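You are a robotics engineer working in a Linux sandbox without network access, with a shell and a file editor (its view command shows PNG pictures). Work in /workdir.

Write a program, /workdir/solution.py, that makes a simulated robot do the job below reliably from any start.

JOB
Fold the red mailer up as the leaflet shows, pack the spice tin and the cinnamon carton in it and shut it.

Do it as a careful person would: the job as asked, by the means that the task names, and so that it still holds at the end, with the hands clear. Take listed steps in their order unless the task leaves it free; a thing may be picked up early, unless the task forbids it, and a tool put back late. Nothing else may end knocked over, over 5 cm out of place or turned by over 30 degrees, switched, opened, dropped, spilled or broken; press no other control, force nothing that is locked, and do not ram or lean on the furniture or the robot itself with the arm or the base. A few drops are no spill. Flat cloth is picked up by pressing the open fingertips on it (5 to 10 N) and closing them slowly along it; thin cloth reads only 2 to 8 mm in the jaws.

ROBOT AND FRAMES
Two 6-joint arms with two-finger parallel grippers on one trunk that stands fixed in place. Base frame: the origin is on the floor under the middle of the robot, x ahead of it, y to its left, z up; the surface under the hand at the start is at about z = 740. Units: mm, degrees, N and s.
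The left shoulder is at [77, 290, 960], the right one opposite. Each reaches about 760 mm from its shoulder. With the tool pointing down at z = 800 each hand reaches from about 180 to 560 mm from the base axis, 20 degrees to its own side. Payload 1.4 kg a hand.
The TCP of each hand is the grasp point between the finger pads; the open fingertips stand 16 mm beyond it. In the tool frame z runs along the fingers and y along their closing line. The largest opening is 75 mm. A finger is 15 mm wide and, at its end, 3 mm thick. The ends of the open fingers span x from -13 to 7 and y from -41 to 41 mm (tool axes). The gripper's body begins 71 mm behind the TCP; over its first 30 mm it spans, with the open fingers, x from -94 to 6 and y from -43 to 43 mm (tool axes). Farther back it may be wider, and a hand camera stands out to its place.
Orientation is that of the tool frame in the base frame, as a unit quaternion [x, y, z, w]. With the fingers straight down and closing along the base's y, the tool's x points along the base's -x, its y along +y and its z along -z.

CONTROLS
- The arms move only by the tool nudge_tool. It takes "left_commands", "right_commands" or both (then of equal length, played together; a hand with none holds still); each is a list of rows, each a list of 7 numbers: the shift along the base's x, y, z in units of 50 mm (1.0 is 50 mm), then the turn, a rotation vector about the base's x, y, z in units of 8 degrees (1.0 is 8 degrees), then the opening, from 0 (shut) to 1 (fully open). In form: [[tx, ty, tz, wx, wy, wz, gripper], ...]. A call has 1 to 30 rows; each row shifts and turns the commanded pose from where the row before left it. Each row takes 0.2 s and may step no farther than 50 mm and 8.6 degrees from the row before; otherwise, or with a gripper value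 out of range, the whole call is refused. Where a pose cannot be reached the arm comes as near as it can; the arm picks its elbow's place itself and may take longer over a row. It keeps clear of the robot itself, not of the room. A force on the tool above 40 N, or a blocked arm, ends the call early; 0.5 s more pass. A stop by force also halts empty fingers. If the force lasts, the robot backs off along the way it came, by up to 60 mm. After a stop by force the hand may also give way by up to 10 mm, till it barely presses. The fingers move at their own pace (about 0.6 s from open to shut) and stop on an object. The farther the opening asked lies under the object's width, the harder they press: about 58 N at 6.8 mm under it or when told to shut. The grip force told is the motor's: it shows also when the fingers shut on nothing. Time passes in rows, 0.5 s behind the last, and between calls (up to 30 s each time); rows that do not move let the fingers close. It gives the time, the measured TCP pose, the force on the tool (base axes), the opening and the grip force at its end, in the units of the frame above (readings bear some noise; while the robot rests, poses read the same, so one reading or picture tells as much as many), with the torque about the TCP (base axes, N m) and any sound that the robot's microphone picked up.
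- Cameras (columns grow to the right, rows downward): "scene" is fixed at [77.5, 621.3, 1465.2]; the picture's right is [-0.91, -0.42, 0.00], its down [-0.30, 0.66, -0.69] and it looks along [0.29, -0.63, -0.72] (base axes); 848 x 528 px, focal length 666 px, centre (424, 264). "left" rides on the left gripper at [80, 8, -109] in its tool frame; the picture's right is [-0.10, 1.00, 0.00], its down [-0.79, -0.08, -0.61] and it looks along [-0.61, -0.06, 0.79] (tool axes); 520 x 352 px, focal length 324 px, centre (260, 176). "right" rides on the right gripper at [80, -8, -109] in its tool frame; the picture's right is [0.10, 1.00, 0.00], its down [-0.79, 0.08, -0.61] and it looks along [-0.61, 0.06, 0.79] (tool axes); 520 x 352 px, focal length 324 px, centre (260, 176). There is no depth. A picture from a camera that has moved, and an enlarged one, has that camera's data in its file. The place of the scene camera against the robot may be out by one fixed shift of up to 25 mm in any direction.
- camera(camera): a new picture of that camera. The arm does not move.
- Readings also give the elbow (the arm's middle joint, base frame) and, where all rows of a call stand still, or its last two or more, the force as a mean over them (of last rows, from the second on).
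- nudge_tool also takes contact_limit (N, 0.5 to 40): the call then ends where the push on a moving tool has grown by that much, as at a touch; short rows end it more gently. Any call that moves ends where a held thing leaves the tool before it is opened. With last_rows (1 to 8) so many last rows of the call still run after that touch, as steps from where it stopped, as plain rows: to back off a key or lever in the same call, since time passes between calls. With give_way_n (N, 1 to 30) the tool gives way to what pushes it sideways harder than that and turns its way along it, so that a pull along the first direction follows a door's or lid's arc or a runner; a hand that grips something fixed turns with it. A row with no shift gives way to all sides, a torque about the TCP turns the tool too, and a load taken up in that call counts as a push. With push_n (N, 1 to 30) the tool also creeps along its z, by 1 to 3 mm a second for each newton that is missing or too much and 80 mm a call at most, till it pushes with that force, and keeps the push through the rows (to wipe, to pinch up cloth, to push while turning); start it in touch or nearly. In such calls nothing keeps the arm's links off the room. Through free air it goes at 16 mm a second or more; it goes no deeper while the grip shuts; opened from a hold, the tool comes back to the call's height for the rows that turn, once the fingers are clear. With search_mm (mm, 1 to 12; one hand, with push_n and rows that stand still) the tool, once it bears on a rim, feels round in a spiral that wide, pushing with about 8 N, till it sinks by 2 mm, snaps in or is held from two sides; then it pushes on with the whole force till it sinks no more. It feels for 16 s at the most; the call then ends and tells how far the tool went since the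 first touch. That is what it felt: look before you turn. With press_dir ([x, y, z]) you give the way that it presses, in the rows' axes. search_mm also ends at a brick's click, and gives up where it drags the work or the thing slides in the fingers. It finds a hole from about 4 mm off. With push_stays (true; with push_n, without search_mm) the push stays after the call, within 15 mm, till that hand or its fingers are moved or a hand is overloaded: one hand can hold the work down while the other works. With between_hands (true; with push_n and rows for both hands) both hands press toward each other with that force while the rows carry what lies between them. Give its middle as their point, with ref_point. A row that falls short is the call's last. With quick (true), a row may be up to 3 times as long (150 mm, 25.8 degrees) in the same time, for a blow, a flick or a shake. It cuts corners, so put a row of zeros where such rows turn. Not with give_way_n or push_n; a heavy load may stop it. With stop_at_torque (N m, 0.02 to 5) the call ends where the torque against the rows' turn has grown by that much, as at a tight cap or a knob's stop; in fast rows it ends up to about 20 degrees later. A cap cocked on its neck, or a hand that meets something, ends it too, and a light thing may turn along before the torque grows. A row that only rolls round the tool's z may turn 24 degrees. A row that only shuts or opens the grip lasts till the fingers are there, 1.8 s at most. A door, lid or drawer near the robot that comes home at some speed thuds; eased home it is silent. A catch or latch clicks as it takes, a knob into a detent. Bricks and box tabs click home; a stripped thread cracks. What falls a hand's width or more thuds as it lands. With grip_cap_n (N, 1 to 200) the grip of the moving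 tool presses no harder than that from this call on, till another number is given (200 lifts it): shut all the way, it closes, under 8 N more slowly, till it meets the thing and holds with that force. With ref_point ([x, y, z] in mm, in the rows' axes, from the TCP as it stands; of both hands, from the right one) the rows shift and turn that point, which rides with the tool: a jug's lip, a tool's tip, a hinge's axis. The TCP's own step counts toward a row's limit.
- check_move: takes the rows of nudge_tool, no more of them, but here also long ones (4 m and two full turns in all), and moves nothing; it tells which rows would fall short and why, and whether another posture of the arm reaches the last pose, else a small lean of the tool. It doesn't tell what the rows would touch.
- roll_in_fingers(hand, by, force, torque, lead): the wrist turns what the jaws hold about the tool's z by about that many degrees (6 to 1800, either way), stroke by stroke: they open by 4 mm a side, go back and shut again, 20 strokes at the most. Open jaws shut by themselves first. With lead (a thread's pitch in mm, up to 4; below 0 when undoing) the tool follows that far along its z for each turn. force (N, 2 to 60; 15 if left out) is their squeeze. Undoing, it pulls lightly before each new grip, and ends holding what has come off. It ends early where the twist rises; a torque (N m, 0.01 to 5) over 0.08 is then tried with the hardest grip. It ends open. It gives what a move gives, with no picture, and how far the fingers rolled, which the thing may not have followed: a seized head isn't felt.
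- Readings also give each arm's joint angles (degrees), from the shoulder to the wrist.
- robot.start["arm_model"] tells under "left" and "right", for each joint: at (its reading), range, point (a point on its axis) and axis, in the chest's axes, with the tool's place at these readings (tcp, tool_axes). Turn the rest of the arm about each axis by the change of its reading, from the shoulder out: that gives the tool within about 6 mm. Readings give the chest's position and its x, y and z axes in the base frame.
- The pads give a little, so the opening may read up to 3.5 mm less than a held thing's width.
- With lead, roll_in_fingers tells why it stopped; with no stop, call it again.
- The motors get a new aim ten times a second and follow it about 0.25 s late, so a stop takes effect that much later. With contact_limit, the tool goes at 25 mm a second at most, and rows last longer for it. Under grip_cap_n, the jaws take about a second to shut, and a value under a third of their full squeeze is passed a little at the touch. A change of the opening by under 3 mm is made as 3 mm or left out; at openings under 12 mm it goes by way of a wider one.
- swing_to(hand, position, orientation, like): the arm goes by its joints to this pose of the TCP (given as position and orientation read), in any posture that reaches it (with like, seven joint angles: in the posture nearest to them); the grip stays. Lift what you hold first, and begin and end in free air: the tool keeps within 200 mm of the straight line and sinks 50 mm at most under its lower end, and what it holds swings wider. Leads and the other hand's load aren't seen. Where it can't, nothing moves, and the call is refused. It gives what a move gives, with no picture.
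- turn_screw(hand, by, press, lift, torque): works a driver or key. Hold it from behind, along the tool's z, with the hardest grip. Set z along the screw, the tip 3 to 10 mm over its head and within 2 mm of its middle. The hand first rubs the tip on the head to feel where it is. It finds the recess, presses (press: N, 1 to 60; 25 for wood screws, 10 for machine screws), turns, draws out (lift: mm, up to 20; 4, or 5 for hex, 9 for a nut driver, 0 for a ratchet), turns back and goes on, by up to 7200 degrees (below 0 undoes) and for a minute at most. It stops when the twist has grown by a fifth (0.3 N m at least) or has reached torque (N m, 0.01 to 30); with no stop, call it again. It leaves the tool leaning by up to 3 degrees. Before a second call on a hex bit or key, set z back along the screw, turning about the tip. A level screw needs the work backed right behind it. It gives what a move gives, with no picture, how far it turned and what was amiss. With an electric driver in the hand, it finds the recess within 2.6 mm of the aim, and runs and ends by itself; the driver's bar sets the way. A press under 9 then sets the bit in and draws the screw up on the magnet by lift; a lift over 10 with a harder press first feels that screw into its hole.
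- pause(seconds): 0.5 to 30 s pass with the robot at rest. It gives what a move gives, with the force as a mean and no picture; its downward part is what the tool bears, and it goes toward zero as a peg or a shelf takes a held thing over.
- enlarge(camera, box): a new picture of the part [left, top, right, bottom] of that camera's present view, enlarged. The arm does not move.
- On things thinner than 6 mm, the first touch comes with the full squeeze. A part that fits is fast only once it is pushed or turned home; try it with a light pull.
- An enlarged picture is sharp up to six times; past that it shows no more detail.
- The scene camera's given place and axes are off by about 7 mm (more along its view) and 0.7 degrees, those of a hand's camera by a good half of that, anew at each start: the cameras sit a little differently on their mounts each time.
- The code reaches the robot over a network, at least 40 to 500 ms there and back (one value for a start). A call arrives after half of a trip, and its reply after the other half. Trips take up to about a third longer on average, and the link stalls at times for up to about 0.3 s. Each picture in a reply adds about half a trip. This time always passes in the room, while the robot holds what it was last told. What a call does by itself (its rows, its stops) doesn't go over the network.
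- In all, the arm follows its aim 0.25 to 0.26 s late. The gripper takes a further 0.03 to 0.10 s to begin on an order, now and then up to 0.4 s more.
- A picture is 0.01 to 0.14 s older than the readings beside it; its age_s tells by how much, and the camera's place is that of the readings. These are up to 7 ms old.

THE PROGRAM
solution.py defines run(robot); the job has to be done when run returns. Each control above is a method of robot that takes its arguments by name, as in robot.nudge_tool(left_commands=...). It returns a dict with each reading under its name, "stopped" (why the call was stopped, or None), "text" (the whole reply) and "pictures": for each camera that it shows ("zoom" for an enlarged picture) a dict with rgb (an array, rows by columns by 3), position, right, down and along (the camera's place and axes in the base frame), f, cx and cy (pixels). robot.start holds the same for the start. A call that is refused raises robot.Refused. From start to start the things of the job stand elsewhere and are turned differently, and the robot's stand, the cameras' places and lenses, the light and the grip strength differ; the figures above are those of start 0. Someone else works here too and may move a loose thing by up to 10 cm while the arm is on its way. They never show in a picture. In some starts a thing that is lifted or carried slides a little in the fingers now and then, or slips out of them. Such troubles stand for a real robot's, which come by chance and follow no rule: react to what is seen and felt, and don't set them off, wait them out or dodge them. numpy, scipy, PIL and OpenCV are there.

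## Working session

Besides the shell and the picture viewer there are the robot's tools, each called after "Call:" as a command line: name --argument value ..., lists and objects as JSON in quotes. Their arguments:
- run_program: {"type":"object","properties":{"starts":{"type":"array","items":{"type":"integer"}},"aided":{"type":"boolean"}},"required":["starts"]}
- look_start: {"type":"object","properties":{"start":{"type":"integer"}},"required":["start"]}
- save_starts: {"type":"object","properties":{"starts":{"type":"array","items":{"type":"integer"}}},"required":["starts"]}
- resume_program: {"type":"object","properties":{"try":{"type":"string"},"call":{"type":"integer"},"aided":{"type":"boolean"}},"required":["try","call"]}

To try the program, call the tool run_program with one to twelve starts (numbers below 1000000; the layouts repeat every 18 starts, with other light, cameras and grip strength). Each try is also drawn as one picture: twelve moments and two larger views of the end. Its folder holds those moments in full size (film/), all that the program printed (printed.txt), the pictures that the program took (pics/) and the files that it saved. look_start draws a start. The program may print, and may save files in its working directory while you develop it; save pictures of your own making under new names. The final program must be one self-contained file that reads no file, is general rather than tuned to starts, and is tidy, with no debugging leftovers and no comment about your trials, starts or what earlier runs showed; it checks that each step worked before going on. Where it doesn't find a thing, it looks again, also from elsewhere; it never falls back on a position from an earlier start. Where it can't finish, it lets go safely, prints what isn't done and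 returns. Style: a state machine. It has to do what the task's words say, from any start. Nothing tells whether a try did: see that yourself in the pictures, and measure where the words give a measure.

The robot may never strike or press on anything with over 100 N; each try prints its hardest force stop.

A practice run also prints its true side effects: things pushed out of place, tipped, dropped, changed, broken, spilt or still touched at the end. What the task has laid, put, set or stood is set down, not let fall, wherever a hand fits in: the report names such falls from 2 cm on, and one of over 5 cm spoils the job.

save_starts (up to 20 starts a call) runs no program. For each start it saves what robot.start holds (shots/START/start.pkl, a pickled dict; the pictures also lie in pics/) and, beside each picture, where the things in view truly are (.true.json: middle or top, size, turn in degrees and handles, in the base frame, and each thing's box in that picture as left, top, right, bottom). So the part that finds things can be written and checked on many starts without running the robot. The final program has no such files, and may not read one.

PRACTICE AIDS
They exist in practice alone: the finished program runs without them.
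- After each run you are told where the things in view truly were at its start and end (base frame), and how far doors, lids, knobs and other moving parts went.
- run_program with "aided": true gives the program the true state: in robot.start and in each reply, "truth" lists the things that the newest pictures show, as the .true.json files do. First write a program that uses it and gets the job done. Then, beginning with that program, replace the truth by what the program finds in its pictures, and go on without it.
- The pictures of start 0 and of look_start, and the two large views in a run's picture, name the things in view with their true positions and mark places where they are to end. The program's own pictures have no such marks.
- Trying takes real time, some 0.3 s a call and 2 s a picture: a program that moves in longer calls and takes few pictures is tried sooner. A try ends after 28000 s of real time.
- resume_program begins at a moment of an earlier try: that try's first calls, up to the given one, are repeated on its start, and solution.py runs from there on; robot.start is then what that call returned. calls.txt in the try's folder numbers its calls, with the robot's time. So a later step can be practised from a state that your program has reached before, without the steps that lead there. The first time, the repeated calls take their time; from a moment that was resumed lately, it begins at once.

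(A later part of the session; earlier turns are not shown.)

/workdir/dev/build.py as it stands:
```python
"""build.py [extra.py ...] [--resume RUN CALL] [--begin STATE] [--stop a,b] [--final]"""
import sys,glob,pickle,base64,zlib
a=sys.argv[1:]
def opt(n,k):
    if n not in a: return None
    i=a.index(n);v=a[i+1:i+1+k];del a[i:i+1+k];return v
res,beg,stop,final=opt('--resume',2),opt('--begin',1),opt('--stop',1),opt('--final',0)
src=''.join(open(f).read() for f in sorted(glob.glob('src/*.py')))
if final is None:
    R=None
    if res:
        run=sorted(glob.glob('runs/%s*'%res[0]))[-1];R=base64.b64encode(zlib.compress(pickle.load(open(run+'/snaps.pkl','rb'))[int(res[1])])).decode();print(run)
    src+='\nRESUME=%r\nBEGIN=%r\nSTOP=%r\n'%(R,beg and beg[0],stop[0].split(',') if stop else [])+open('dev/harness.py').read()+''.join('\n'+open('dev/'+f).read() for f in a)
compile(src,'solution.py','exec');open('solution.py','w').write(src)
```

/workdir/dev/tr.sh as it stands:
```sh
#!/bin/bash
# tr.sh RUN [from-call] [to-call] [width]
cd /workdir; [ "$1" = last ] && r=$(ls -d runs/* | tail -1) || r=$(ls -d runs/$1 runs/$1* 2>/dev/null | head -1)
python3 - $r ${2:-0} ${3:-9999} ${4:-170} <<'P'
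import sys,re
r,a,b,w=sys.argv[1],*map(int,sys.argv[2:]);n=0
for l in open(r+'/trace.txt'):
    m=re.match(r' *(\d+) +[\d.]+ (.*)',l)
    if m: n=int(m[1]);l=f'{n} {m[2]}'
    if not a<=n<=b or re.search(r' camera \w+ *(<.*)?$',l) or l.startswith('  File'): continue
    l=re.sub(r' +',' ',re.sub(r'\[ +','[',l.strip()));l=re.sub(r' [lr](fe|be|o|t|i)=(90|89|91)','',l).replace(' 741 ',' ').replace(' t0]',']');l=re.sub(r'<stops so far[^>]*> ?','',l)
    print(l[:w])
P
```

View /workdir/runs/096_start209/film.png

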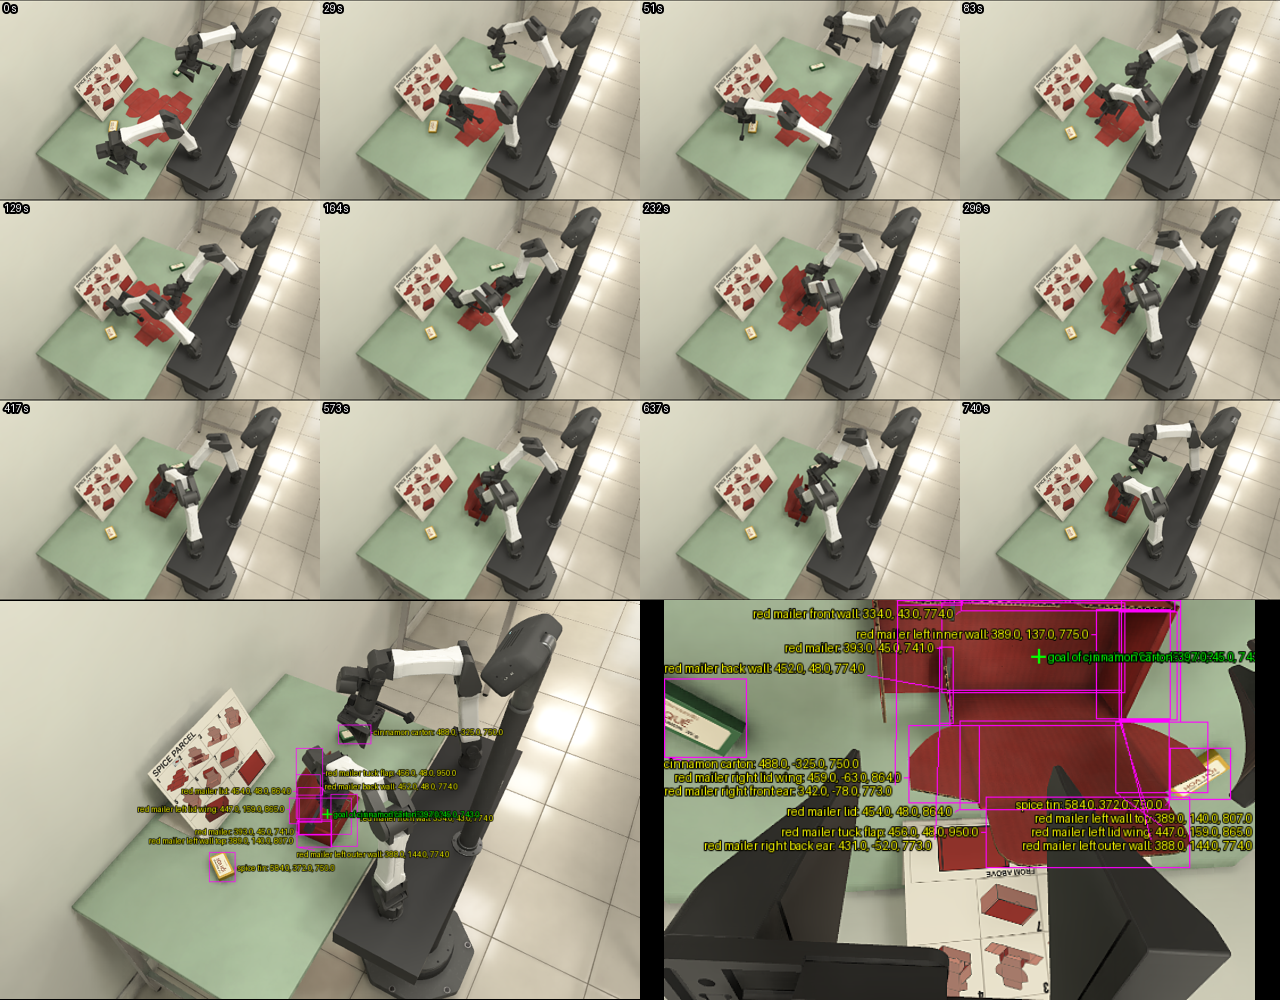

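```bash
cd /workdir; sed -n 1,3p runs/096_start209/calls.txt | cut -c1-250; ls runs/096_start209; ls runs/096_start209/pics | head -30; cp solution.py /tmp/final_096.py; python3 dev/build.py --stop left_wall
```

```text
1 2.9 s nudge_tool
2 3.0 s camera
3 3.1 s camera
calls.txt
film
film.png
pics
printed.txt
solution.py
000_left.json
000_left.png
000_right.json
000_right.png
000_scene.json
000_scene.png
002_left.json
002_left.png
003_right.json
003_right.png
005_left.json
005_left.png
006_right.json
006_right.png
007_scene.json
007_scene.png
009_left.json
009_left.png
010_right.json
010_right.png
013_left.json
013_left.png
014_right.json
014_right.png
015_scene.json
015_scene.png
017_right.json
017_right.png
019_right.json
019_right.png
```

Call:
run_program --starts '[209]' --aided true

```text
start 209: the program ran to its end; ended at 341 s after 161 calls; force stops 0; side effects: none; picture: runs/097_start209/film.png
truly, at the start (base frame, mm): red mailer middle [355.0, 100.0, 741.0], turned -99.0 degrees; spice tin middle [597.0, 327.0, 750.0], turned 117.0 degrees; red mailer inside top [359.0, 100.0, 743.0], turned -99.0 degrees; cinnamon carton middle [456.0, -301.0, 750.0], turned 80.0 degrees; red mailer right inner wall middle [322.0, -99.0, 741.0], turned to 0.0 degrees (shut 90.0, open 0.0); red mailer right wall top middle [328.0, -64.0, 741.0], turned to 0.0 degrees (shut 90.0, open 0.0); red mailer right front ear middle [247.0, -5.0, 741.0], turned to -0.0 degrees (shut 90.0, open 0.0); red mailer right outer wall middle [334.0, -29.0, 741.0], turned to -0.0 degrees (shut 90.0, open 0.0); red mailer right back ear middle [425.0, -34.0, 741.0], turned to 0.0 degrees (shut 90.0, open 0.0); red mailer front wall middle [265.0, 115.0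, 741.0], turned to 0.0 degrees (shut 90.0, open 0.0); red mailer left inner wall middle [388.0, 300.0, 741.0], turned to 0.0 degrees (shut 90.0, open 0.0); red mailer back wall middle [446.0, 86.0, 741.0], turned to -0.0 degrees (shut 90.0, open 0.0); red mailer left wall top middle [382.0, 265.0, 741.0], turned to 0.0 degrees (shut 90.0, open 0.0); red mailer right lid wing middle [517.0, -39.0, 741.0], turned to 0.0 degrees (shut 90.0, open 0.0); red mailer left front ear middle [286.0, 235.0, 741.0], turned to -0.0 degrees (shut 90.0, open 0.0); red mailer left outer wall middle [377.0, 230.0, 741.0], turned to -0.0 degrees (shut 90.0, open 0.0)
truly, at the end (base frame, mm): red mailer middle [412.0, 6.0, 741.0], turned -88.0 degrees; spice tin middle [588.0, 370.0, 750.0], turned 146.0 degrees; red mailer inside top [416.0, 6.0, 743.0], turned -88.0 degrees; cinnamon carton middle [488.0, -325.0, 750.0], turned 50.0 degrees; red mailer front wall middle [336.0, 3.0, 769.0], turned to 57.9 degrees (shut 90.0, open 0.0); red mailer right lid wing middle [521.0, -101.0, 856.0], turned to 0.1 degrees (shut 90.0, open 0.0); red mailer left lid wing middle [510.0, 121.0, 856.0], turned to 3.6 degrees (shut 90.0, open 0.0); red mailer lid middle [516.0, 10.0, 855.0], turned to 0.2 degrees (shut 90.0, open 0.0); red mailer tuck flap middle [548.0, 12.0, 935.0], turned to -0.8 degrees (shut 90.0, open 0.0); red mailer left front ear middle [355.0, 98.0, 782.0], turned to 92.1 degrees (shut 90.0, open 0.0); red mailer back wall middle [483.0, 9.0, 772.0], turned to 68.3 degrees (shut 90.0, open 0.0); red mailer right inner wall middle [421.0, -196.0, 741.0], turned to 0.3 degrees (shut 90.0, open 0.0); red mailer left back ear middle [454.0, 107.0, 780.0], turned to 81.0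 degrees (shut 90.0, open 0.0); red mailer left inner wall middle [404.0, 208.0, 742.0], turned to 0.0 degrees (shut 90.0, open 0.0); red mailer left wall top middle [405.0, 173.0, 742.0], turned to 0.2 degrees (shut 90.0, open 0.0); red mailer left outer wall middle [407.0, 137.0, 742.0], turned to 0.2 degrees (shut 90.0, open 0.0)
truly, parts that move: red mailer right inner wall turns from 90 (shut) to 0 (open) degrees: 0 at the start, 0 to 0.6 on the way, 0.3 at the end; red mailer right wall top turns from 90 (shut) to 0 (open) degrees: 0 at the start, -0.6 to 0.3 on the way, -0.3 at the end; red mailer right front ear turns from 90 (shut) to 0 (open) degrees: -0 at the start, -0 to 149.4 on the way, 86.2 at the end; red mailer right outer wall turns from 90 (shut) to 0 (open) degrees: -0 at the start, -0 to 0.7 on the way, 0 at the end; red mailer right back ear turns from 90 (shut) to 0 (open) degrees: 0 at the start, -21.6 to 143.2 on the way, 82.4 at the end; red mailer front wall turns from 90 (shut) to 0 (open) degrees: 0 at the start, 0 to 101.7 on the way, 57.9 at the end; red mailer left inner wall turns from 90 (shut) to 0 (open) degrees: 0 at the start, 0 to 0.1 on the way, 0 at the end; red mailer back wall turns from 90 (shut) to 0 (open) degrees: -0 at the start, -0.1 to 145.4 on the way, 68.3 at the end
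@157 Stopped: . Not done: lock the left wall, lock the right wall, pack the spice tin, pack the cinnamon carton, leave a gap for the tuck flap, fold the tuck flap, fold the lid
```

```bash
cd /workdir; cat runs/096_start209/calls.txt | awk '$1>=110 && $1<=215' | awk '{printf "%s:%s:%s ",$1,int($2),substr($4,1,1)}'; echo; ls runs/096_start209/pics | grep png | awk -F_ '$1>=110 && $1<=260' | tr '\n' ' '; grep -- '---' runs/097_start209/trace.txt | tr '\n' ' '; dev/tr.sh 097 110 160 150
```

```text
110:201:n 111:204:n 112:207:n 113:207:c 114:208:c 115:211:n 116:214:n 117:219:n 118:221:n 119:223:n 120:225:n 121:225:c 122:225:c 123:229:n 124:231:n 125:231:c 126:232:n 127:234:n 128:235:n 129:236:n 130:237:n 131:238:n 132:239:n 133:247:n 134:249:n 135:251:n 136:259:n 137:261:n 138:263:n 139:265:n 140:265:c 141:272:n 142:274:n 143:276:n 144:278:n 145:281:n 146:283:n 147:287:p 148:289:n 149:289:c 150:296:n 151:297:n 152:301:p 153:303:n 154:308:n 155:313:p 156:315:n 157:317:n 158:317:c 159:321:n 160:321:c 161:325:n 162:327:n 163:330:n 164:337:n 165:338:n 166:342:p 167:344:n 168:349:n 169:354:p 170:356:n 171:358:n 172:358:c 173:361:n 174:361:c 175:366:n 176:373:n 177:375:n 178:375:c 179:380:n 180:381:n 181:383:n 182:387:n 183:389:n 184:391:n 185:392:n 186:394:n 187:396:n 188:398:n 189:400:n 190:402:n 191:404:n 192:407:n 193:408:n 194:408:c 195:414:n 196:416:n 197:420:n 198:422:n 199:425:n 200:429:n 201:431:n 202:433:n 203:436:n 204:438:n 205:440:n 206:442:n 207:443:n 208:446:n 209:447:n 210:449:n 211:450:n 212:452:n 213:455:n 214:456:n 215:456:c 
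116_left.png 117_right.png 126_left.png 127_right.png 138_left.png 140_right.png 148_left.png 149_right.png 153_left.png 170_left.png 180_right.png 191_right.png 193_right.png 207_left.png 209_left.png 214_left.png 231_left.png 254_right.png 256_right.png --- survey @0 --- clear_way @10 --- lay_blank @44 --- prise_wing @44 --- raise_back @63 --- centre @72 --- centre @79 --- bend_back @79 --- crease_back @87 --- lean_back @97 --- raise_front @105 --- right_ears @132 --- left_ears @143 --- left_wall @157 --- end 110 settle l:[-94 58 6] lag[3 -4 -2] F[-1 2 5] w74 T[1 23 -9] [405 2 -6]
111 settle l:[-96 58 4] lag[4 -5 -3] F[1 1 23] w74 T[21 98 -13] [405 2 -6]
112 settle l:[-95 58 3] lag[4 -5 -2] F[-2 2 17] w74 T[12 65 -10] [405 2 -6]
113 settle l:[-95 58 3] lag[3 -5 -1] F[-1 1 15] w74 T[9 61 -3] [405 2 -6]
114 settle l:[-95 58 2] lag[3 -5 0] F[0 1 15] w74 T[9 53 -3] [405 2 -6]
115 settle l:[-94 60 2] lag[2 -6 1] F[-4 1 12] w74 T[4 -27 15] [405 2 -6]
116 prise l:[-92 59 1] lag[3 -6 2] F[-2 0 20] w68 [405 2 -6]
117 prise l:[-85 60 10] lag[0 -6 5] F[-3 1 16] w47 [405 2 -6] FW=4
118 prise l:[-98 58 12] lag[7 -4 -1] F[2 0 7] w75 [405 2 -6]
119 prise l:[-95 58 2] lag[7 -5 1] F[-4 3 19] w61 [405 2 -6]
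120 prise l:[-87 59 16] lag[4 -6 3] F[-4 0 15] w61 [405 2 -6] FW=33
121 prise l:[-98 57 14] lag[7 -3 -1] F[-1 1 7] w75 [405 2 -6] FW=9
122 prise l:[-91 57 63] lag[-1 0 1] F[2 0 0] w75 [405 2 -6]
fit l72 [402.7 -0.2 -4.7] f=9 b=74 lbe=-5 lw=3 rbe=-5
124 scoop_front l:[-13 65 76] lag[-11 -7 -6] F[-7 1 2] w75 r:[-18 -49 -3] lag[6 1 8] F[6 -4 21] w0 [414 4 -12] FW=96
125 scoop_front l:[-13 65 76] lag[-11 -7 -6] F[-7 2 2] w75 r:[-18 -49 -3] lag[6 1 8] F[6 -4 21] w0 [414 4 -12]
126 scoop_front l:[-66 57 27] lag[-2 1 -1] F[-2 1 0] w66 r:[-13 -48 -1] lag[1 -1 6] F[-1 -1 18] w0 [415 4 -12] FW=52
127 scoop_front r:[-13 -47 94] lag[1 -2 1] F[3 1 -3] w0 [414 4 -12]
128 raise_front l:[-62 57 23] lag[-5 1 1] F[0 0 4] w2 [413 6 742 -7] FW=68
129 raise_front l:[-48 58 24] lag[-5 0 2] F[-2 -1 4] w2 r:[1 -215 161] lag[-1 0 -1] F[-6 -2 -2] w0 [413 6 743 -7 t1] FW=102
130 pause [413 6 743 -7 t1]
131 raise_front l:[-55 62 23] lag[-5 -4 3] F[0 1 15] w2 [400 13 742 -1] FW=83
fit r110 [400. 15.5 0.3] f=86 b=74 lbe=-5 lw=3 rbe=-5
--- right_ears @132
133 fold_ears r:[-31 -75 31] lag[7 -3 0] F[1 -1 1] w0 [401 13 742 -1] RFE=123
134 fold_ears r:[-43 -64 31] lag[9 -2 0] F[2 -1 -2] w0 [401 13 742 -1] RFE=149
135 pause [401 13 742 -1]
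136 fold_ears r:[-10 -185 47] lag[0 0 3] F[2 -1 -2] w0 [401 13 -1] RFE=86
137 fold_ears r:[53 -65 38] lag[-9 -1 -8] F[-5 -3 4] w0 [401 13 742 -1] BW=58 RBE=143
138 pause [401 13 742 -1]
139 fold_ears r:[14 -184 53] lag[-4 -1 -3] F[-1 2 0] w0 [401 13 742 -1] BW=62 RBE=82
140 fold_ears r:[-49 -125 152] lag[-1 0 -2] F[-4 -3 -1] w75 [401 13 742 -1]
fit r137 [398.1 17.3 0.3] f=86 b=63 lbe=-5 lw=3 rfe=88 rbe=86
142 fold_ears r:[1 -215 159] lag[-1 0 1] F[-4 -1 -2] w0 [401 13 742 -1]
fit r132 [400.8 17. 0.7] f=86 b=63 lbe=-5 lw=3 rfe=88 rbe=85
--- left_ears @143
144 hold_front r:[-62 -58 26] lag[1 0 0] F[-2 -1 3] w2 [403 14 742 0]
145 hold_front r:[-62 -60 24] lag[1 2 2] F[-4 -2 22] w2 [403 14 742 0]
146 release_front l:[-72 43 106] lag[-4 -1 0] F[1 0 -1] w40 [403 14 0] FW=85
147 fold_ears l:[-36 70 29] lag[6 2 2] F[2 1 -2] w0 [405 13 -1] LFE=144
148 fold_ears l:[-42 63 30] lag[8 3 1] F[2 0 -5] w0 [405 13 -1] LFE=159
149 pause [405 13 -1]
150 fold_ears l:[-10 184 47] lag[0 1 3] F[-3 -4 2] w0 [405 13 -1] LFE=92
151 fold_ears l:[52 67 36] lag[-8 -1 -6] F[-4 2 4] w0 [405 13 -1] BW=60 LBE=141
152 pause [405 13 -1]
153 fold_ears l:[11 187 50] lag[-1 -2 0] F[-3 -2 2] w0 [405 13 -1] BW=63 LBE=81
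154 fold_ears l:[-48 126 151] lag[-2 -1 -1] F[-2 3 -1] w75 [405 13 -1]
fit l128 [402.4 16.5 0.4] f=86 b=63 lfe=88 lbe=87 lw=3 rfe=88 rbe=84
156 fold_ears l:[0 216 159] lag[0 -1 1] F[1 0 1] w0 [405 13 -1]
fit l127 [406.6 17.8 0.6] f=86 b=63 lfe=88 lbe=86 lw=3 rfe=88 rbe=84
--- left_wall @157
!!! Stopped: . Not done: lock the left wall, lock the right wall, pack the spice tin, pack the cinnamon carton, leave a gap for the tuck flap, fold th
158 let_go l:[-3 215 158] lag[-1 0 0] F[1 -1 1] w14 [405 13 -1]
159 let_go l:[-3 221 249] lag[-1 -2 -1] F[-4 1 -3] w14 [405 13 -1]
160 let_go r:[-66 -57 26] lag[-1 -2 -1] F[-3 -1 2] w16 [417 15 744 1 t2] BW=64 FW=65
```

```bash
cd /workdir && cp /tmp/final_096.py solution.py && wc -l solution.py src/*.py && ls runs/096_start209 runs/096_start209/pics | head -100
```

```text
  2040 solution.py
   204 src/a_geometry.py
   303 src/b_vision.py
    68 src/b_wares.py
   194 src/c_motion.py
   511 src/d_hands.py
   760 src/e_job.py
  4080 total
runs/096_start209:
calls.txt
film
film.png
pics
printed.txt
solution.py

runs/096_start209/pics:
000_left.json
000_left.png
000_right.json
000_right.png
000_scene.json
000_scene.png
002_left.json
002_left.png
003_right.json
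003_right.png
005_left.json
005_left.png
006_right.json
006_right.png
007_scene.json
007_scene.png
009_left.json
009_left.png
010_right.json
010_right.png
013_left.json
013_left.png
014_right.json
014_right.png
015_scene.json
015_scene.png
017_right.json
017_right.png
019_right.json
019_right.png
030_right.json
030_right.png
033_left.json
033_left.png
034_right.json
034_right.png
035_scene.json
035_scene.png
037_left.json
037_left.png
039_left.json
039_left.png
050_left.json
050_left.png
051_right.json
051_right.png
052_scene.json
052_scene.png
054_right.json
054_right.png
058_left.json
058_left.png
060_left.json
060_left.png
071_left.json
071_left.png
076_left.json
076_left.png
097_left.json
097_left.png
107_left.json
107_left.png
108_right.json
108_right.png
116_left.json
116_left.png
117_right.json
117_right.png
126_left.json
126_left.png
127_right.json
127_right.png
138_left.json
138_left.png
140_right.json
140_right.png
148_left.json
148_left.png
149_right.json
149_right.png
153_left.json
153_left.png
170_left.json
170_left.png
180_right.json
180_right.png
191_right.json
191_right.png
193_right.json
193_right.png
207_left.json
```

```bash
cd /workdir && cat runs/096_start209/printed.txt | head -80; cat src/e_job.py
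```

```text
Could not clear the way to the bench: a move ended early: stopped in row 3 (left hand): the held thing left the tool; the commanded pose is now the measured one
Stopped: too many tries to lock the right wall. Not done: lock the right wall, pack the spice tin, pack the cinnamon carton, leave a gap for the tuck flap, fold the tuck flap, fold the lid's right wing, fold the lid's left wing, lower the lid, tuck the flap in, press the lid shut


# ---------------------------------------------------------------- the job

STEPS = {
    "survey": "find the mailer",
    "clear_way": "clear the way to the bench",
    "lay_blank": "lay the blank within reach",
    "prise_wing": "prise the blank off the table",
    "raise_back": "raise the back wall",
    "centre": "bring the mailer to the bench",
    "bend_back": "bend the back wall upright",
    "crease_back": "crease the back wall",
    "lean_back": "ease the lid back",
    "raise_front": "raise the front wall",
    "right_ears": "fold the right ears in",
    "left_ears": "fold the left ears in",
    "left_wall": "lock the left wall",
    "right_wall": "lock the right wall",
    "pack_tin": "pack the spice tin",
    "pack_carton": "pack the cinnamon carton",
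    "pack_tight": "leave a gap for the tuck flap",
    "fold_tuck": "fold the tuck flap",
    "right_wing": "fold the lid's right wing",
    "left_wing": "fold the lid's left wing",
    "lower_lid": "lower the lid",
    "tuck_in": "tuck the flap in",
    "press_lid": "press the lid shut",
}
MOST_VISITS, MOST_SNAGS = 12, 24


class Job(Hands):
    """The state machine. A state does one of the STEPS and checks it; it names the next one if that is out of turn."""

    def __init__(self, robot):
        super().__init__(robot)
        self.state, self.visits, self.slides, self.snags = "survey", Counter(), Counter(), 0
        self.worker, self.near_edge, self.far_edge = "left", None, None
        self.creased = self.snagged = False

    @property
    def bench(self):
        """Where the mailer is first drawn to, far enough out for its flat front wall to lie on the table."""
        return vec(np.clip(self.near_edge + 130, 400, 415), 0, 0)

    # ------------------------------------------------------------ making room

    def survey(self):
        for view in self.overview():
            self.belief.sight_fingertips(view)
        self.belief.expect_place((380, 0, 0), 40, 10)
        self.find_mailer()
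        self.calibrate()
        xs = np.hstack([solid[0, :, 0] for solid in folded_slabs(self.belief.box, {})])
        self.near_edge, self.far_edge = xs.min(), xs.max()

    def blank_place(self):
        """Where the flat blank is to lie: moved no more than need be, and hardly beyond the edges of where it lay."""
        place = self.belief.place
        if handiness(place) > 0:
            return place
        options = [vec(x, place[1] + shift, place[2] * share)
                   for x in np.arange(self.far_edge - 280, self.near_edge + 34, -15)
                   for shift in (0, -30, 30, -60, 60) for share in (1, 0.75, 0.5, 0.25, 0)]
        return easiest(sorted(options, key=lambda option: np.linalg.norm((option - place) * (1, 1.6, 2))), handiness, 7)

    def sweep(self):
        """The ground that the blank and the fingers pass over, as rectangles: pose, middle and half size."""
        blank_place, body, flaps = self.blank_place(), ((-6, 0), (118, 150)), ((0, 0), (60, 233))
        lid, fingers = ((185, 0), (40, 123)), ((0, 0), (60, 258))
        scoop = ((185, SIGN[wing_reach(blank_place)[0]] * 175), (45, 32))
        stages = ((np.linspace(self.belief.place, blank_place, 4), (body, flaps, lid)), ((blank_place,), (scoop,)),
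                  (np.linspace(blank_place, self.bench, 5), (body, flaps)), ((self.bench, BENCH), (body, fingers)))
        return [(laid(stop), *part) for stops, parts in stages for stop in stops for part in parts]

    def parking(self, ware, hand, place, lean, sweep):
        """The nearest free place on the table where this hand can set a pack down and take it up again."""
        others = [seen for name, seen in self.last_seen.items() if name != ware.name]

        def ease(spot):
            v = apply(inv(self.belief.box), ware.solid(spot)[0])[:, 1]
            free = min(ware.clearance(spot, sweep) - 35, abs(v).min() - 205,
                       *[np.hypot(*(spot - other)[:2]) - 120 for other in others])
            return min(free, *[room(hand, laid(spot, z) @ grasp(lean)) for z in (0, 45)]) if free > 0 else free

        spots = [vec(x, SIGN[hand] * y, heading)
                 for x in np.arange(max(self.near_edge + 60, 260), max(place[0], 520) + 1, 20)
                 for y in np.arange(max(abs(place[1]), 400), 240, -20)
                 for heading in (place[2], place[2] - 30, place[2] + 30, place[2] - 60, place[2] + 60)]
        return easiest(sorted(spots, key=lambda spot: np.linalg.norm(spot - place)), ease)

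    def clear_way(self):
        """Moves the tin and the carton aside where they lie in the way of the folding."""
        sweep = self.sweep()
        for ware in WARES:
            place, hand = self.find(ware)
            if ware.clearance(place, sweep) < 25:
                place, hand = self.fetch(ware)
                place, lean, _ = self.grip_for(hand, place)
                spot = self.parking(ware, hand, place, lean, sweep)
                self.take(hand, ware, laid(place) @ grasp(lean))
                self.carry(self.rig.path(hand).to(laid(spot, 16) @ grasp(lean), step=20))
                self.set_down(laid(spot) @ grasp(lean), 20)
                require(ware.clearance(self.find(ware)[0], sweep) > 10, f"the {ware.name} is still in the way")
            self.rig.run(self.stand_by(hand))

    def hover(self):
        self.rig.run(*[self.swing(hand, self.at(hand, tip_at((-10, 130, 150), self.unturned(hand) @ edge_hand(15))))
                       for hand in HANDS])

    def drag(self, goal):
        """Both hands press on flat panels, far apart, and drag the mailer. It trails, so they go a little farther."""
        rig, spots, paths = self.rig, {}, []
        for hand in HANDS:
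            wing_is_near = SIGN[hand] * self.belief.place[2] > 0 and self.angle("back") < 5
            points = [(190, 112), (0, 131)] if wing_is_near else [(0, 131)]
            options = [standing(*point, self.unturned(hand) @ edge_hand(14, forward))
                       for point in points for forward in (0, 15, -12)]
            spots[hand] = easiest(options, lambda T: self.room(hand, T, raised(T, 70)))
        self.hover()
        rig.run(*[self.press(hand, spots[hand], 11) for hand in HANDS])
        for hand in HANDS:
            touch = raised(rig.row[hand][0], -rig.lag(hand)[2])
            shift = apply(laid(goal) @ inv(self.belief.box) @ touch, TIP) - apply(touch, TIP)
            paths.append(rig.path(hand).to(touch, push=down(7.5)))
            for share in np.linspace(0, 1, 22):
                paths[-1].to(pose(share * (shift + 14 * unit(shift))) @ touch, push=down(7.5) + 3.5 * unit(shift))
        rig.run(*[path.stay(0.6) for path in paths])
        rig.run(*[self.rise(hand, 90) for hand in HANDS])
        self.belief.expect_place(goal, 30, 10)

    def lay_blank(self):
        if handiness(self.belief.place) > 0 or self.visits["lay_blank"] > 4:
            return None
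        self.drag(self.blank_place())
        self.find_mailer()
        return "lay_blank"

    # ------------------------------------------------------------ the back wall

    def prise_wing(self):
        self.worker, tip_back, _ = wing_reach(self.belief.place)
        self.hover()
        self.prise(self.worker, self.worker + " wing", vec(190, 143.3, 0), Y, -X, tip_back, 40)

    def raise_back(self):
        """The lower open finger slides under the raised wing and swings the lid and the back wall up."""
        rig, hand, holder = self.rig, self.worker, OTHER[self.worker]
        fan = next((f for f in (0, 10, 20, 30, 40)
                    if self.room(hand, tip_at((195, 100, 32), flat_hand(54, 0, f))) > 12), 48)

        def scoop(angle, v, z=0):
            rotation = rot(Y, -0.35 * angle) @ flat_hand(54, 0, fan * (1 - angle / 130))
            return tip_at((HALF_DEPTH + 133 * cos(angle), v, z + 133 * sin(angle)), rotation, finger(rotation, -Z))

        rig.run(self.go(hand, scoop(0, 156, 70), scoop(0, 156, 15), grip=OPEN),
                self.press(holder, standing(-25, 55, self.unturned(holder) @ edge_hand(28)), 14))
        rig.run(self.go(hand, scoop(0, 154, 3), step=5)
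                .to(self.at(hand, scoop(0, 130, 3)), self.at(hand, scoop(0, 102, 6)), step=8))
        rig.run(self.go(hand, scoop(8, 96), scoop(18, 90), scoop(30, 85), step=12))
        rig.run(self.go(hand, *[scoop(angle, 85) for angle in (45, 60, 72, 84, 94)], step=30).stay(1.5))
        rig.run(self.go(hand, *[scoop(angle, 85) for angle in (76, 56, 36)], scoop(36, 170)))
        rig.run(self.rise(holder, 60), self.go(hand, tip_at((90, 190, 150), flat_hand(40, 20))))
        self.look_over(shift=12, back=(45, 0, 72), lid=(5, -8, 32), **{hand + " wing": (20, 0, 60)})
        return None if self.angle("back") > 28 else "lay_blank"

    def centre(self):
        """Draws the mailer to where both hands can work on it."""
        if self.is_at(self.bench, 14, 4) or (self.visits["centre"] > 2 and self.is_at(self.bench, 24, 7)):
            return "raise_front" if self.creased else None
        self.drag(self.bench)
        self.look_over(shift=30, back=(self.angle("back"), 24, 92))
        return "centre"

    def behind_lid(self, angle, v=58, radius=None, lean=54):
        """The pose with a fingertip behind the lid, or the back wall, that stands at this angle."""
        radius = radius or np.interp(angle, (30, 70, 100, 135), (110, 125, 125, 90))
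        swing = np.interp(angle, (self.angle("back") - 18, 135), (15, 0))
        options = [tip_at((HALF_DEPTH + radius * cos(angle), v, radius * sin(angle)), flat_hand(lean, swing + more))
                   for more in range(0, 21, 4)]
        return self.at(self.worker, easiest(options, lambda T: self.room(self.worker, T), 8))

    def swing_lid(self, pinning, last):
        """While the other hand pins the blank, a fingertip swings the lid and the back wall to this angle."""
        rig, hand, first = self.rig, self.worker, self.angle("back") - 18
        rig.run(self.go(hand, tip_at((50, 190, 140), flat_hand(30, 15)), grip=SHUT)
                .to(self.behind_lid(first, 175)), pinning)
        path = rig.path(hand)
        for angle in np.linspace(first, last, 7):
            newtons = np.interp(angle, (20, 60, 135), (1, 3.5, 6))
            path.to(self.behind_lid(angle), step=24, push=self.towards(hand, newtons * upright_by(angle) - 1.5 * Y))
        self.braced(path)

    def leave_lid(self, way_out, back):
        hand = self.worker
        self.braced(self.rig.path(hand).to(*way_out, step=20))
        self.rig.run(self.rise(OTHER[hand], 60), self.go(hand, tip_at((60, 210, 130), flat_hand(40, 15))))
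        self.look_over(shift=12, back=(back, 0, 100), lid=(5, -32, 32), **{hand + " wing": (25, 0, 60)},
                       **{side + " back ear": (-8, -40, 8) for side in HANDS})

    def bend_back(self):
        if self.angle("back") < 52:
            self.swing_lid(self.press(OTHER[self.worker], standing(-6, 72, edge_hand(22, 34)), 18), 114)
            self.rig.wait(3)
            self.leave_lid([self.behind_lid(angle, v) for angle, v in ((90, 58), (68, 58), (46, 58), (46, 185))], 60)
        return None if self.angle("back") > 45 else "centre"

    def crease_back(self):
        """Presses the back wall far over the floor: the side walls only roll over its ears if it stays upright."""
        if not self.is_at(self.bench, 25, 8):
            return "centre"
        rig, hand, behind = self.rig, self.worker, self.behind_lid
        self.swing_lid(self.press(OTHER[hand], standing(-8, 188, edge_hand(38)), 22, grip=OPEN), 135)
        self.braced(rig.path(hand).to(behind(133, 72, 52, 56), step=10, push=down(5)).stay(0.4)
                    .to(behind(150, 72, 56, 56), push=self.towards(hand, 24 * vec(-0.15, 0, -1))))
        rig.wait(8)
        self.braced(rig.path(hand).to(behind(140, 72, 53, 56), push=down(6)))
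        self.leave_lid([behind(angle, 78, 50, 62) for angle in (115, 92, 66)] + [behind(62, 185, 56, 62)], 85)
        return None if self.angle("back") > np.interp(self.visits["crease_back"], (3, 6), (86, 78)) else "crease_back"

    def lean_back(self):
        """Straightens the raised wing and eases the lid back, both out of the way of the work on the walls."""
        rig, hand, holder = self.rig, self.worker, OTHER[self.worker]
        self.take_wing(hand, self.press(holder, standing(-20, 188, edge_hand(38)), 14, grip=OPEN))
        leant = tip_at((122, 108, 118), edge_hand(55, 8))
        rig.run(self.go(hand, self.wing_hold(95, -10), step=15).stay(0.6)
                .stay(0.6, grip=OPEN).to(self.at(hand, leant), step=20)
                .stay(0.4).to(self.at(hand, pose(-30 * X) @ leant), step=20))
        self.leave_wing(hand, pose(-30 * X) @ leant)
        rig.run(self.rise(holder, 60))
        self.look_over(back=(72, 56, 100), **{hand + " wing": (0, -24, 40)})
        self.creased = True
        return None if self.angle(hand + " wing") < 14 or self.visits["lean_back"] > 2 else "lean_back"

    # ------------------------------------------------------------ the front wall, the ears and the side walls

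    def scoop_front(self, hand, holder):
        """One open finger slides under the prised front wall and swings it up, while the other hand pins the floor."""
        self.rig.run(self.press(holder, standing(-15, 58, edge_hand(40)), 22))
        self.prise(hand, "front", vec(-124, 60, 0), -X, Y, 20, 28)
        rotation = easiest([edge_hand(25, forward) for forward in (42, 36, 30)],
                           lambda R: self.room(hand, tip_at((-134, 58, 5), R, finger(R, -X))))

        def behind(angle, radius):
            return tip_at((-HALF_DEPTH - radius * cos(angle), 58, radius * sin(angle)), rotation, finger(rotation, -X))

        path = self.go(hand, raised(behind(4, 74), 50), raised(behind(4, 74), 10))
        path.to(self.at(hand, behind(4, 72)), step=5).to(self.at(hand, behind(5, 56)), step=8)
        for angle in (18, 35, 52, 70, 84, 96):
            path.to(self.at(hand, behind(angle, np.interp(angle, (18, 60), (53, 48)))), step=6,
                    push=self.towards(hand, min(4 + angle / 9, 9) * vec(sin(angle), 0, cos(angle))))
        self.braced(path.stay(1.6))
        self.braced(self.go(hand, behind(70, 50), behind(45, 52), front_hold(70, 28), grip=66, step=12))
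        self.rig.run(self.rise(holder, 90))

    def raise_front(self):
        rig, hand, other = self.rig, "left", "right"
        if self.angle("front") < 40:
            if not self.is_at(self.bench, 28, 9):
                return "centre"
            self.scoop_front(hand, other)
< truncated lines 265-478 >
... move level from there, pressing with this force."""
        def tip(u, v, z):
            return self.at(hand, tip_at((u, SIGN[hand] * v, z), edge_hand(14, clear_of_lid(u))))

        rig, end = self.rig, start + (*shift, 0)
        push = down(newtons) + self.belief.box[:3, :2] @ unit(shift) * (0.5 + 0.7 * newtons)
        rig.run(rig.path(hand).to(tip(0, SIGN[hand] * 30, 120), tip(*start[:2], 45), grip=SHUT)
                .to(tip(*start), step=8, push=down(newtons)).to(tip(*end), step=4, push=push).stay(0.4))
        rig.run(rig.path(hand).to(tip(*end[:2], 45), step=12)
                .to(tip(0, SIGN[hand] * 30, 120), self.at(hand, self.lookout(hand))))

    def pack(self, ware, front, back):
        """Sets a pack in, then moves it until it lies between front and back and leaves room for the lid's wings."""
        self.square_up()
        place, hand = self.fetch(ware)
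        (least, most), (u, v, heading) = self.extent(ware, place), self.in_mailer(place)
        graspable = u > -8 and abs(heading - 90) < 35
        if not self.is_inside(place) or (graspable and ware.name not in self.set_in):
            self.put_in(hand, ware, place)
            return self.state
        shift = np.maximum((front, -74) - least, 0) - np.maximum(most - (back, 74), 0)
        if (abs(shift) < (3.5, 6)).all() or self.slides[self.state] > 3:
            return None
        self.slides[self.state] += 1
        if shift[0] < 0 and abs(shift[1]) < 6 and most[0] < 36:
            self.slide(hand, vec(most[0] + 13, v, 12), (shift[0] - 13, 0), 0)
        else:
            self.slide(hand, vec(u, v, CARD + Ware.THICK), shift + 3 * unit(shift), 4)
        return self.state

    def pack_tin(self):
        return self.pack(TIN, -62, 2)

    def pack_carton(self):
        return self.pack(CARTON, 2, 62)

    def pack_tight(self):
        return self.pack(TIN, -43, 30)

    # ------------------------------------------------------------ the lid

    def turning_over(self):
        return tip_at((10, 225, 165), flat_hand(25))

    def fold_tuck(self):
        """One hand pinches the upright lid while a fingertip of the other bends the tuck flap over."""
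        rig, hand, holder = self.rig, "right", "left"
        hold, crease = tip_at((HALF_DEPTH, 58, 132), overhand(60)), vec(HALF_DEPTH, 25, HEIGHT + LID + CARD / 2)

        def jaws(tip, opening, forward=0):
            rotation = edge_hand(55, forward)
            return tip_at(tip, rotation, finger(rotation, -X, opening))

        def given():
            return rig.tool(holder) @ inv(self.at(holder, hold))

        self.square_up()
        self.look_at_lid(lid=(0, -20, 20))
        rig.run(self.go(holder, self.turning_over(), backed(hold, 105), grip=50),
                self.go(hand, jaws(crease + (35, 130, 46), 0), grip=SHUT))
        rig.run(self.go(holder, hold, step=25).stay(1.0, grip=SHUT))
        require(self.has_card(holder), "the lid is not in the jaws")
        rig.run(self.go(hand, jaws(crease + (35, 0, 46), 0), jaws(crease + (12, 0, 46), 0, 5), step=20))
        angle, radius, newtons = 0, 45, 5
        for _ in range(18):
            goal = min(angle + 20, 102)
            lever = np.interp(goal, (20, 70), (45, 37)) + 1.5 * max(40 - radius, 0)
            tip = crease + lever * upright_by(goal) + 3 * upright_by(goal - 90)
            opening = max(HALF_DEPTH + 8 - tip[0], 0)
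            T = self.at(hand, jaws(tip, opening, np.interp(goal, (20, 70), (5, -12))))
            self.braced(rig.path(hand).to(given() @ T, step=8, grip=opening,
                                          push=self.towards(hand, newtons * upright_by(goal + 78))))
            tool = inv(given() @ self.belief.box) @ rig.tool(hand)
            u, _, z = apply(tool, finger(T[:3, :3], -X, rig.width(hand))) - crease
            before, angle, radius = angle, (np.degrees(np.arctan2(-u, z)) + 90) % 360 - 86, np.hypot(u, z)
            newtons = np.clip(newtons + (14 - (angle - before)) / 8, 3, 11)
            if angle > 92 or not 20 < radius < 62:
                break
        free = jaws(crease + (-30, 0, 60), opening, -5)
        self.braced(rig.path(hand).to(given() @ self.at(hand, free), step=12).to(self.at(hand, backed(free, 110))))
        rig.run(rig.path(holder).stay(0.6, grip=50)
                .to(*[self.at(holder, T) for T in (backed(hold, 105), self.turning_over())]))
        self.look_at_lid(tuck=(50, 0, 100), lid=(0, -20, 20))
        return None if self.angle("tuck") > 30 else "fold_tuck"

    def fold_wing(self, hand):
        """One finger carries the wing round to the lid's front while the other stays behind the lid."""
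        rig = self.rig

        def jaws(u, v, opening):
            rotation = overhand(55)
            return tip_at((u, v, 116), rotation, finger(rotation, -X, opening))

        self.square_up()
        self.take_lookouts()
        self.hold_front(OTHER[hand], 90)
        self.inspect([hand], 5, lid=(0, -12, 12))
        start = jaws(HALF_DEPTH + 30, 125, 0)
        path = self.go(hand, self.turning_over(), backed(start, 70), start, grip=SHUT)
        for angle in (0, 25, 50, 75, 100, 125, 145, 160):
            radius = np.interp(angle, (25, 60, 100, 140), (38, 35, 35, 42))
            u, v = vec(HALF_DEPTH, 87) + radius * vec(-sin(angle), cos(angle)) + 4 * vec(cos(angle), sin(angle))
            rear = HALF_DEPTH + np.interp(angle, (0, 50, 100, 145), (8, 18, 18, 8))
            u, opening = (u, rear - u) if angle < 160 else (48, 14)
            push = -4 * sin(min(angle * 2, 90)) * (angle < 140) * vec(cos(angle), sin(angle), 0)
            path.to(self.at(hand, jaws(u, v, opening)), step=10, grip=opening, push=self.towards(hand, push))
            if angle in (25, 75, 125, 160):
                rig.run(path, grip_cap_n=25)
                path = rig.path(hand)
        rig.wait(SETTING_TIME)
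        free = jaws(HALF_DEPTH + 6 - OPEN, 50, OPEN)
        rig.run(self.go(hand, free, grip=OPEN, step=9)
                .to(*[self.at(hand, T) for T in (backed(free, 120), self.turning_over())]), grip_cap_n=200)
        self.release_front()
        self.look_at_lid(lid=(0, -20, 20), **{hand + " wing": (96, 0, 120)})
        return None if self.angle(hand + " wing") > 80 else hand + "_wing"

    def right_wing(self):
        return self.fold_wing("right")

    def left_wing(self):
        return self.fold_wing("left")

    def lower_lid(self):
        """The fold between lid and tuck flap goes deep into the open jaws, which bear down and bend the lid over."""
        rig, hand, first = self.rig, "left", self.angle("lid")

        def cradle(lid, gap=1, back=0):
            rotation = edge_hand(35, lid)
            return tip_at(on_lid(lid, LID + CARD / 2, 55, CARD / 2 + gap),
                          rotation, finger(rotation, X) * Y + (6, 0, back - 71))

        if first < 10:
            self.square_up()
        rig.run(self.go(hand, raised(cradle(first, 11, 125), 10), cradle(first, 11, 125), grip=OPEN))
        rig.run(self.go(hand, cradle(first, 11, 20), step=15).to(self.at(hand, cradle(first, 3)), step=8, push=down(3)))
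        for lid, newtons in ((first, 12), (12, 12), (24, 10), (36, 7), (48, 5)):
            rig.run(self.go(hand, cradle(max(lid, first)), step=8, turn=4, push=down(newtons)))
        rig.run(self.go(hand, cradle(44), push=down(2)).to(self.at(hand, cradle(26, 6, 5)), turn=4)
                .to(self.at(hand, cradle(26, 8, 125)), step=25))
        self.look_at_lid(lid=(22, -8, 64), tuck=(54, 28, 100))
        return None if self.angle("lid") > 10 else "lower_lid"

    def bear_on_lid(self, hand, radius):
        """Presses the lid right down, this far from its hinge, and holds it there while its crease sets."""
        def at(lid):
            return self.at(hand, lid_press(lid, radius))

        rig = self.rig
        rig.run(rig.path(hand).to(at(86), step=2.5, push=down(5)).to(at(90), step=0.8, push=down(12)))
        rig.wait(SETTING_TIME)
        rig.run(rig.path(hand).to(at(84), at(76), step=3).to(raised(at(70), 60)))

    def straddle(self, lid, tuck):
        """The pose and the opening that put one fingertip on the lid and one on the tuck flap, as far from the fold."""
        radius = np.interp(tuck, (85, 115), (39, 33))
        opening = 2 * radius * cos(tuck / 2) + CARD * sin(tuck / 2)
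        tip = on_lid(lid, LID, -8, 0) + radius * upright_by(lid + tuck) + CARD / 2 * upright_by(lid + tuck - 90)
        rotations = [edge_hand(35, np.clip(lid + tuck / 2 - 95, least, 42)) for least in (-15, -8, -1, 6)]
        poses = [tip_at(tip, rotation, finger(rotation, -X, opening) + 4 * X) for rotation in rotations]
        return easiest(poses, lambda T: self.room("left", raised(T, 50)), 5), min(opening, OPEN)

    def tuck_in(self):
        """The jaws straddle the fold, squeeze the tuck flap inward and bring the lid down; a finger backs the box."""
        rig, hand, holder = self.rig, "left", "right"
        backing = [tip_at(point, flat_hand(67)) for point in ((60, 205, 102), (95, 150, 42), (80, 2, 42))]
        rig.run(self.go(holder, self.lookout(holder), *backing, grip=SHUT)
                .to(self.at(holder, pose(-18 * X) @ backing[-1]), step=5),
                self.go(hand, LID_VIEW, grip=OPEN))
        self.inspect([hand], 12, lid=(self.angle("lid"), -8, 64), tuck=(self.angle("tuck"), 28, 100))
        first, rest, backstop = self.angle("lid"), self.angle("tuck"), rig.tool(holder)[:3, 3]

        def given():
            return pose((rig.tool(holder)[:3, 3] - backstop) * X)

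        def follow(lid, tuck, extra):
            T, opening = self.straddle(lid, tuck)
            inward = -min((tuck - rest) / 9, 6.5) * self.towards(hand, upright_by(lid + 5))
            goal = given() @ self.at(hand, T)
            self.braced(rig.path(hand).to(goal, step=6, turn=4, grip=opening, push=inward + extra))

        def lid_under_finger():
            tool = inv(given() @ self.belief.box) @ rig.tool(hand)
            u, _, z = apply(tool, finger(tool[:3, :3], X, rig.width(hand)) + 4 * X) - on_lid(0, 0, 0)
            return np.degrees(np.arctan2(-u, z))

        start, opening = self.straddle(first, rest)
        rig.run(self.go(hand, raised(start, 50), grip=min(opening + 12, OPEN))
                .to(self.at(hand, raised(start, 8)), step=12))
        extra, newtons = np.zeros(3), 1
        for stage in np.maximum([(0, 0), (32, 62), (38, 72), (40, 84), (41, 96), (42, 107), (44, 117)], (first, rest)):
            extra = 0.6 * extra
            for _ in range(4):
                follow(*stage, extra)
                if np.linalg.norm(rig.lag(hand)) < 3.5:
                    break
                extra = np.clip(extra + 0.2 * rig.lag(hand), -4, 4)
        for lid in np.maximum((52, 60, 68), first):
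            for _ in range(5):
                follow(lid, 117, extra + down(newtons))
                short = lid - lid_under_finger()
                newtons = np.clip(newtons + short / 3, 0, 11)
                if short < 3:
                    break
        self.belief.expect_place(self.belief.place + given()[:3, 3], 5, 2)
        path = rig.path(hand)
        for lid, forward, opening in ((71, 24, 46), (74, 14, 60), (77, 2, OPEN)):
            path.to(self.at(hand, lid_press(lid, 82, forward, opening)), step=5, turn=4, grip=opening, push=down(5))
        self.braced(path)
        self.bear_on_lid(hand, 82)
        rig.run(self.go(holder, *backing[::-1]))
        self.look_at_lid(lid=(88, 20, 92), tuck=(90, 48, 120))
        return None if self.angle("lid") > 62 else "tuck_in"

    def press_lid(self):
        """Presses the lid down again for as long as it does not stay shut."""
        hand, first = "left", self.angle("lid")
        if first >= 85.5:
            return None
        self.rig.run(self.go(hand, *[raised(lid_press(min(first, 84), 64), height) for height in (50, 8)], grip=OPEN))
        self.bear_on_lid(hand, 64)
        self.look_at_lid(lid=(90, 20, 92))
        return "press_lid" if self.angle("lid") > 62 else "tuck_in"

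    # ------------------------------------------------------------ the machine

    def clear_hands(self):
        """Sets down what is carried and draws both hands away, last the one that holds the mailer."""
        hands = sorted(HANDS, key=lambda side: side == self.holder)
        for action in (self.put_back, *[partial(self.let_go, hand) for hand in hands]):
            try:
                action()
            except (Snag, self.rig.robot.Refused) as snag:
                print("Could not let go as planned:", snag)
        self.holder = self.load = None

    def recover(self):
        """Takes the hands away and measures anew where the mailer is and how far its loose panels are folded."""
        done = list(STEPS).index
        stage, loose = done(self.state), {}
        if done("prise_wing") <= stage <= done("lean_back"):
            loose.update({"back": (0, 100), "lid": (-32, 32), self.worker + " wing": (-24, 60)})
        if done("raise_front") <= stage <= done("left_wall"):
            loose.update({"front": (0, 96), "back": (12, 96)})
        if self.state in ("left_wall", "right_wall"):
            loose.update({self.state.replace("wall", "outer"): (0, 92)})
        if done("fold_tuck") <= stage:
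            loose.update({"lid": (-20, 92), "tuck": (0, 120)})
        self.clear_hands()
        self.find_mailer(**{crease: (self.angle(crease), *span) for crease, span in loose.items()})
        if self.angle("back") < 28 and not self.creased:
            return "clear_way" if stage else "survey"
        if self.is_at(BENCH, 80, 25):
            self.look_over()
        if self.state == "tuck_in" and self.angle("lid") > 62:
            return "press_lid"
        return "centre" if self.state == "raise_back" else self.state

    def step(self):
        """Runs the present state, or first recovers from a snag in it, and gives the next; None at the end."""
        later = iter(list(STEPS)[list(STEPS).index(self.state) + 1:])
        try:
            self.visits[self.state] += not self.snagged
            following = self.recover() if self.snagged else getattr(self, self.state)() or next(later, None)
            self.snagged = False
            return following
        except (Snag, self.rig.robot.Refused) as snag:
            print(f"Could not {STEPS[self.state]}: {snag}")
            self.snagged, self.snags = True, self.snags + 1
            return self.state

    def work(self):
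        try:
            while self.state:
                require(self.visits[self.state] < MOST_VISITS and self.snags < MOST_SNAGS,
                        f"too many tries to {STEPS[self.state]}")
                self.state = self.step()
            print("The mailer is folded, packed and shut.")
        except Exception as reason:
            print(f"Stopped: {reason}. Not done:", ", ".join(list(STEPS.values())[list(STEPS).index(self.state):]))
            self.clear_hands()


def run(robot):
    Job(robot).work()
```

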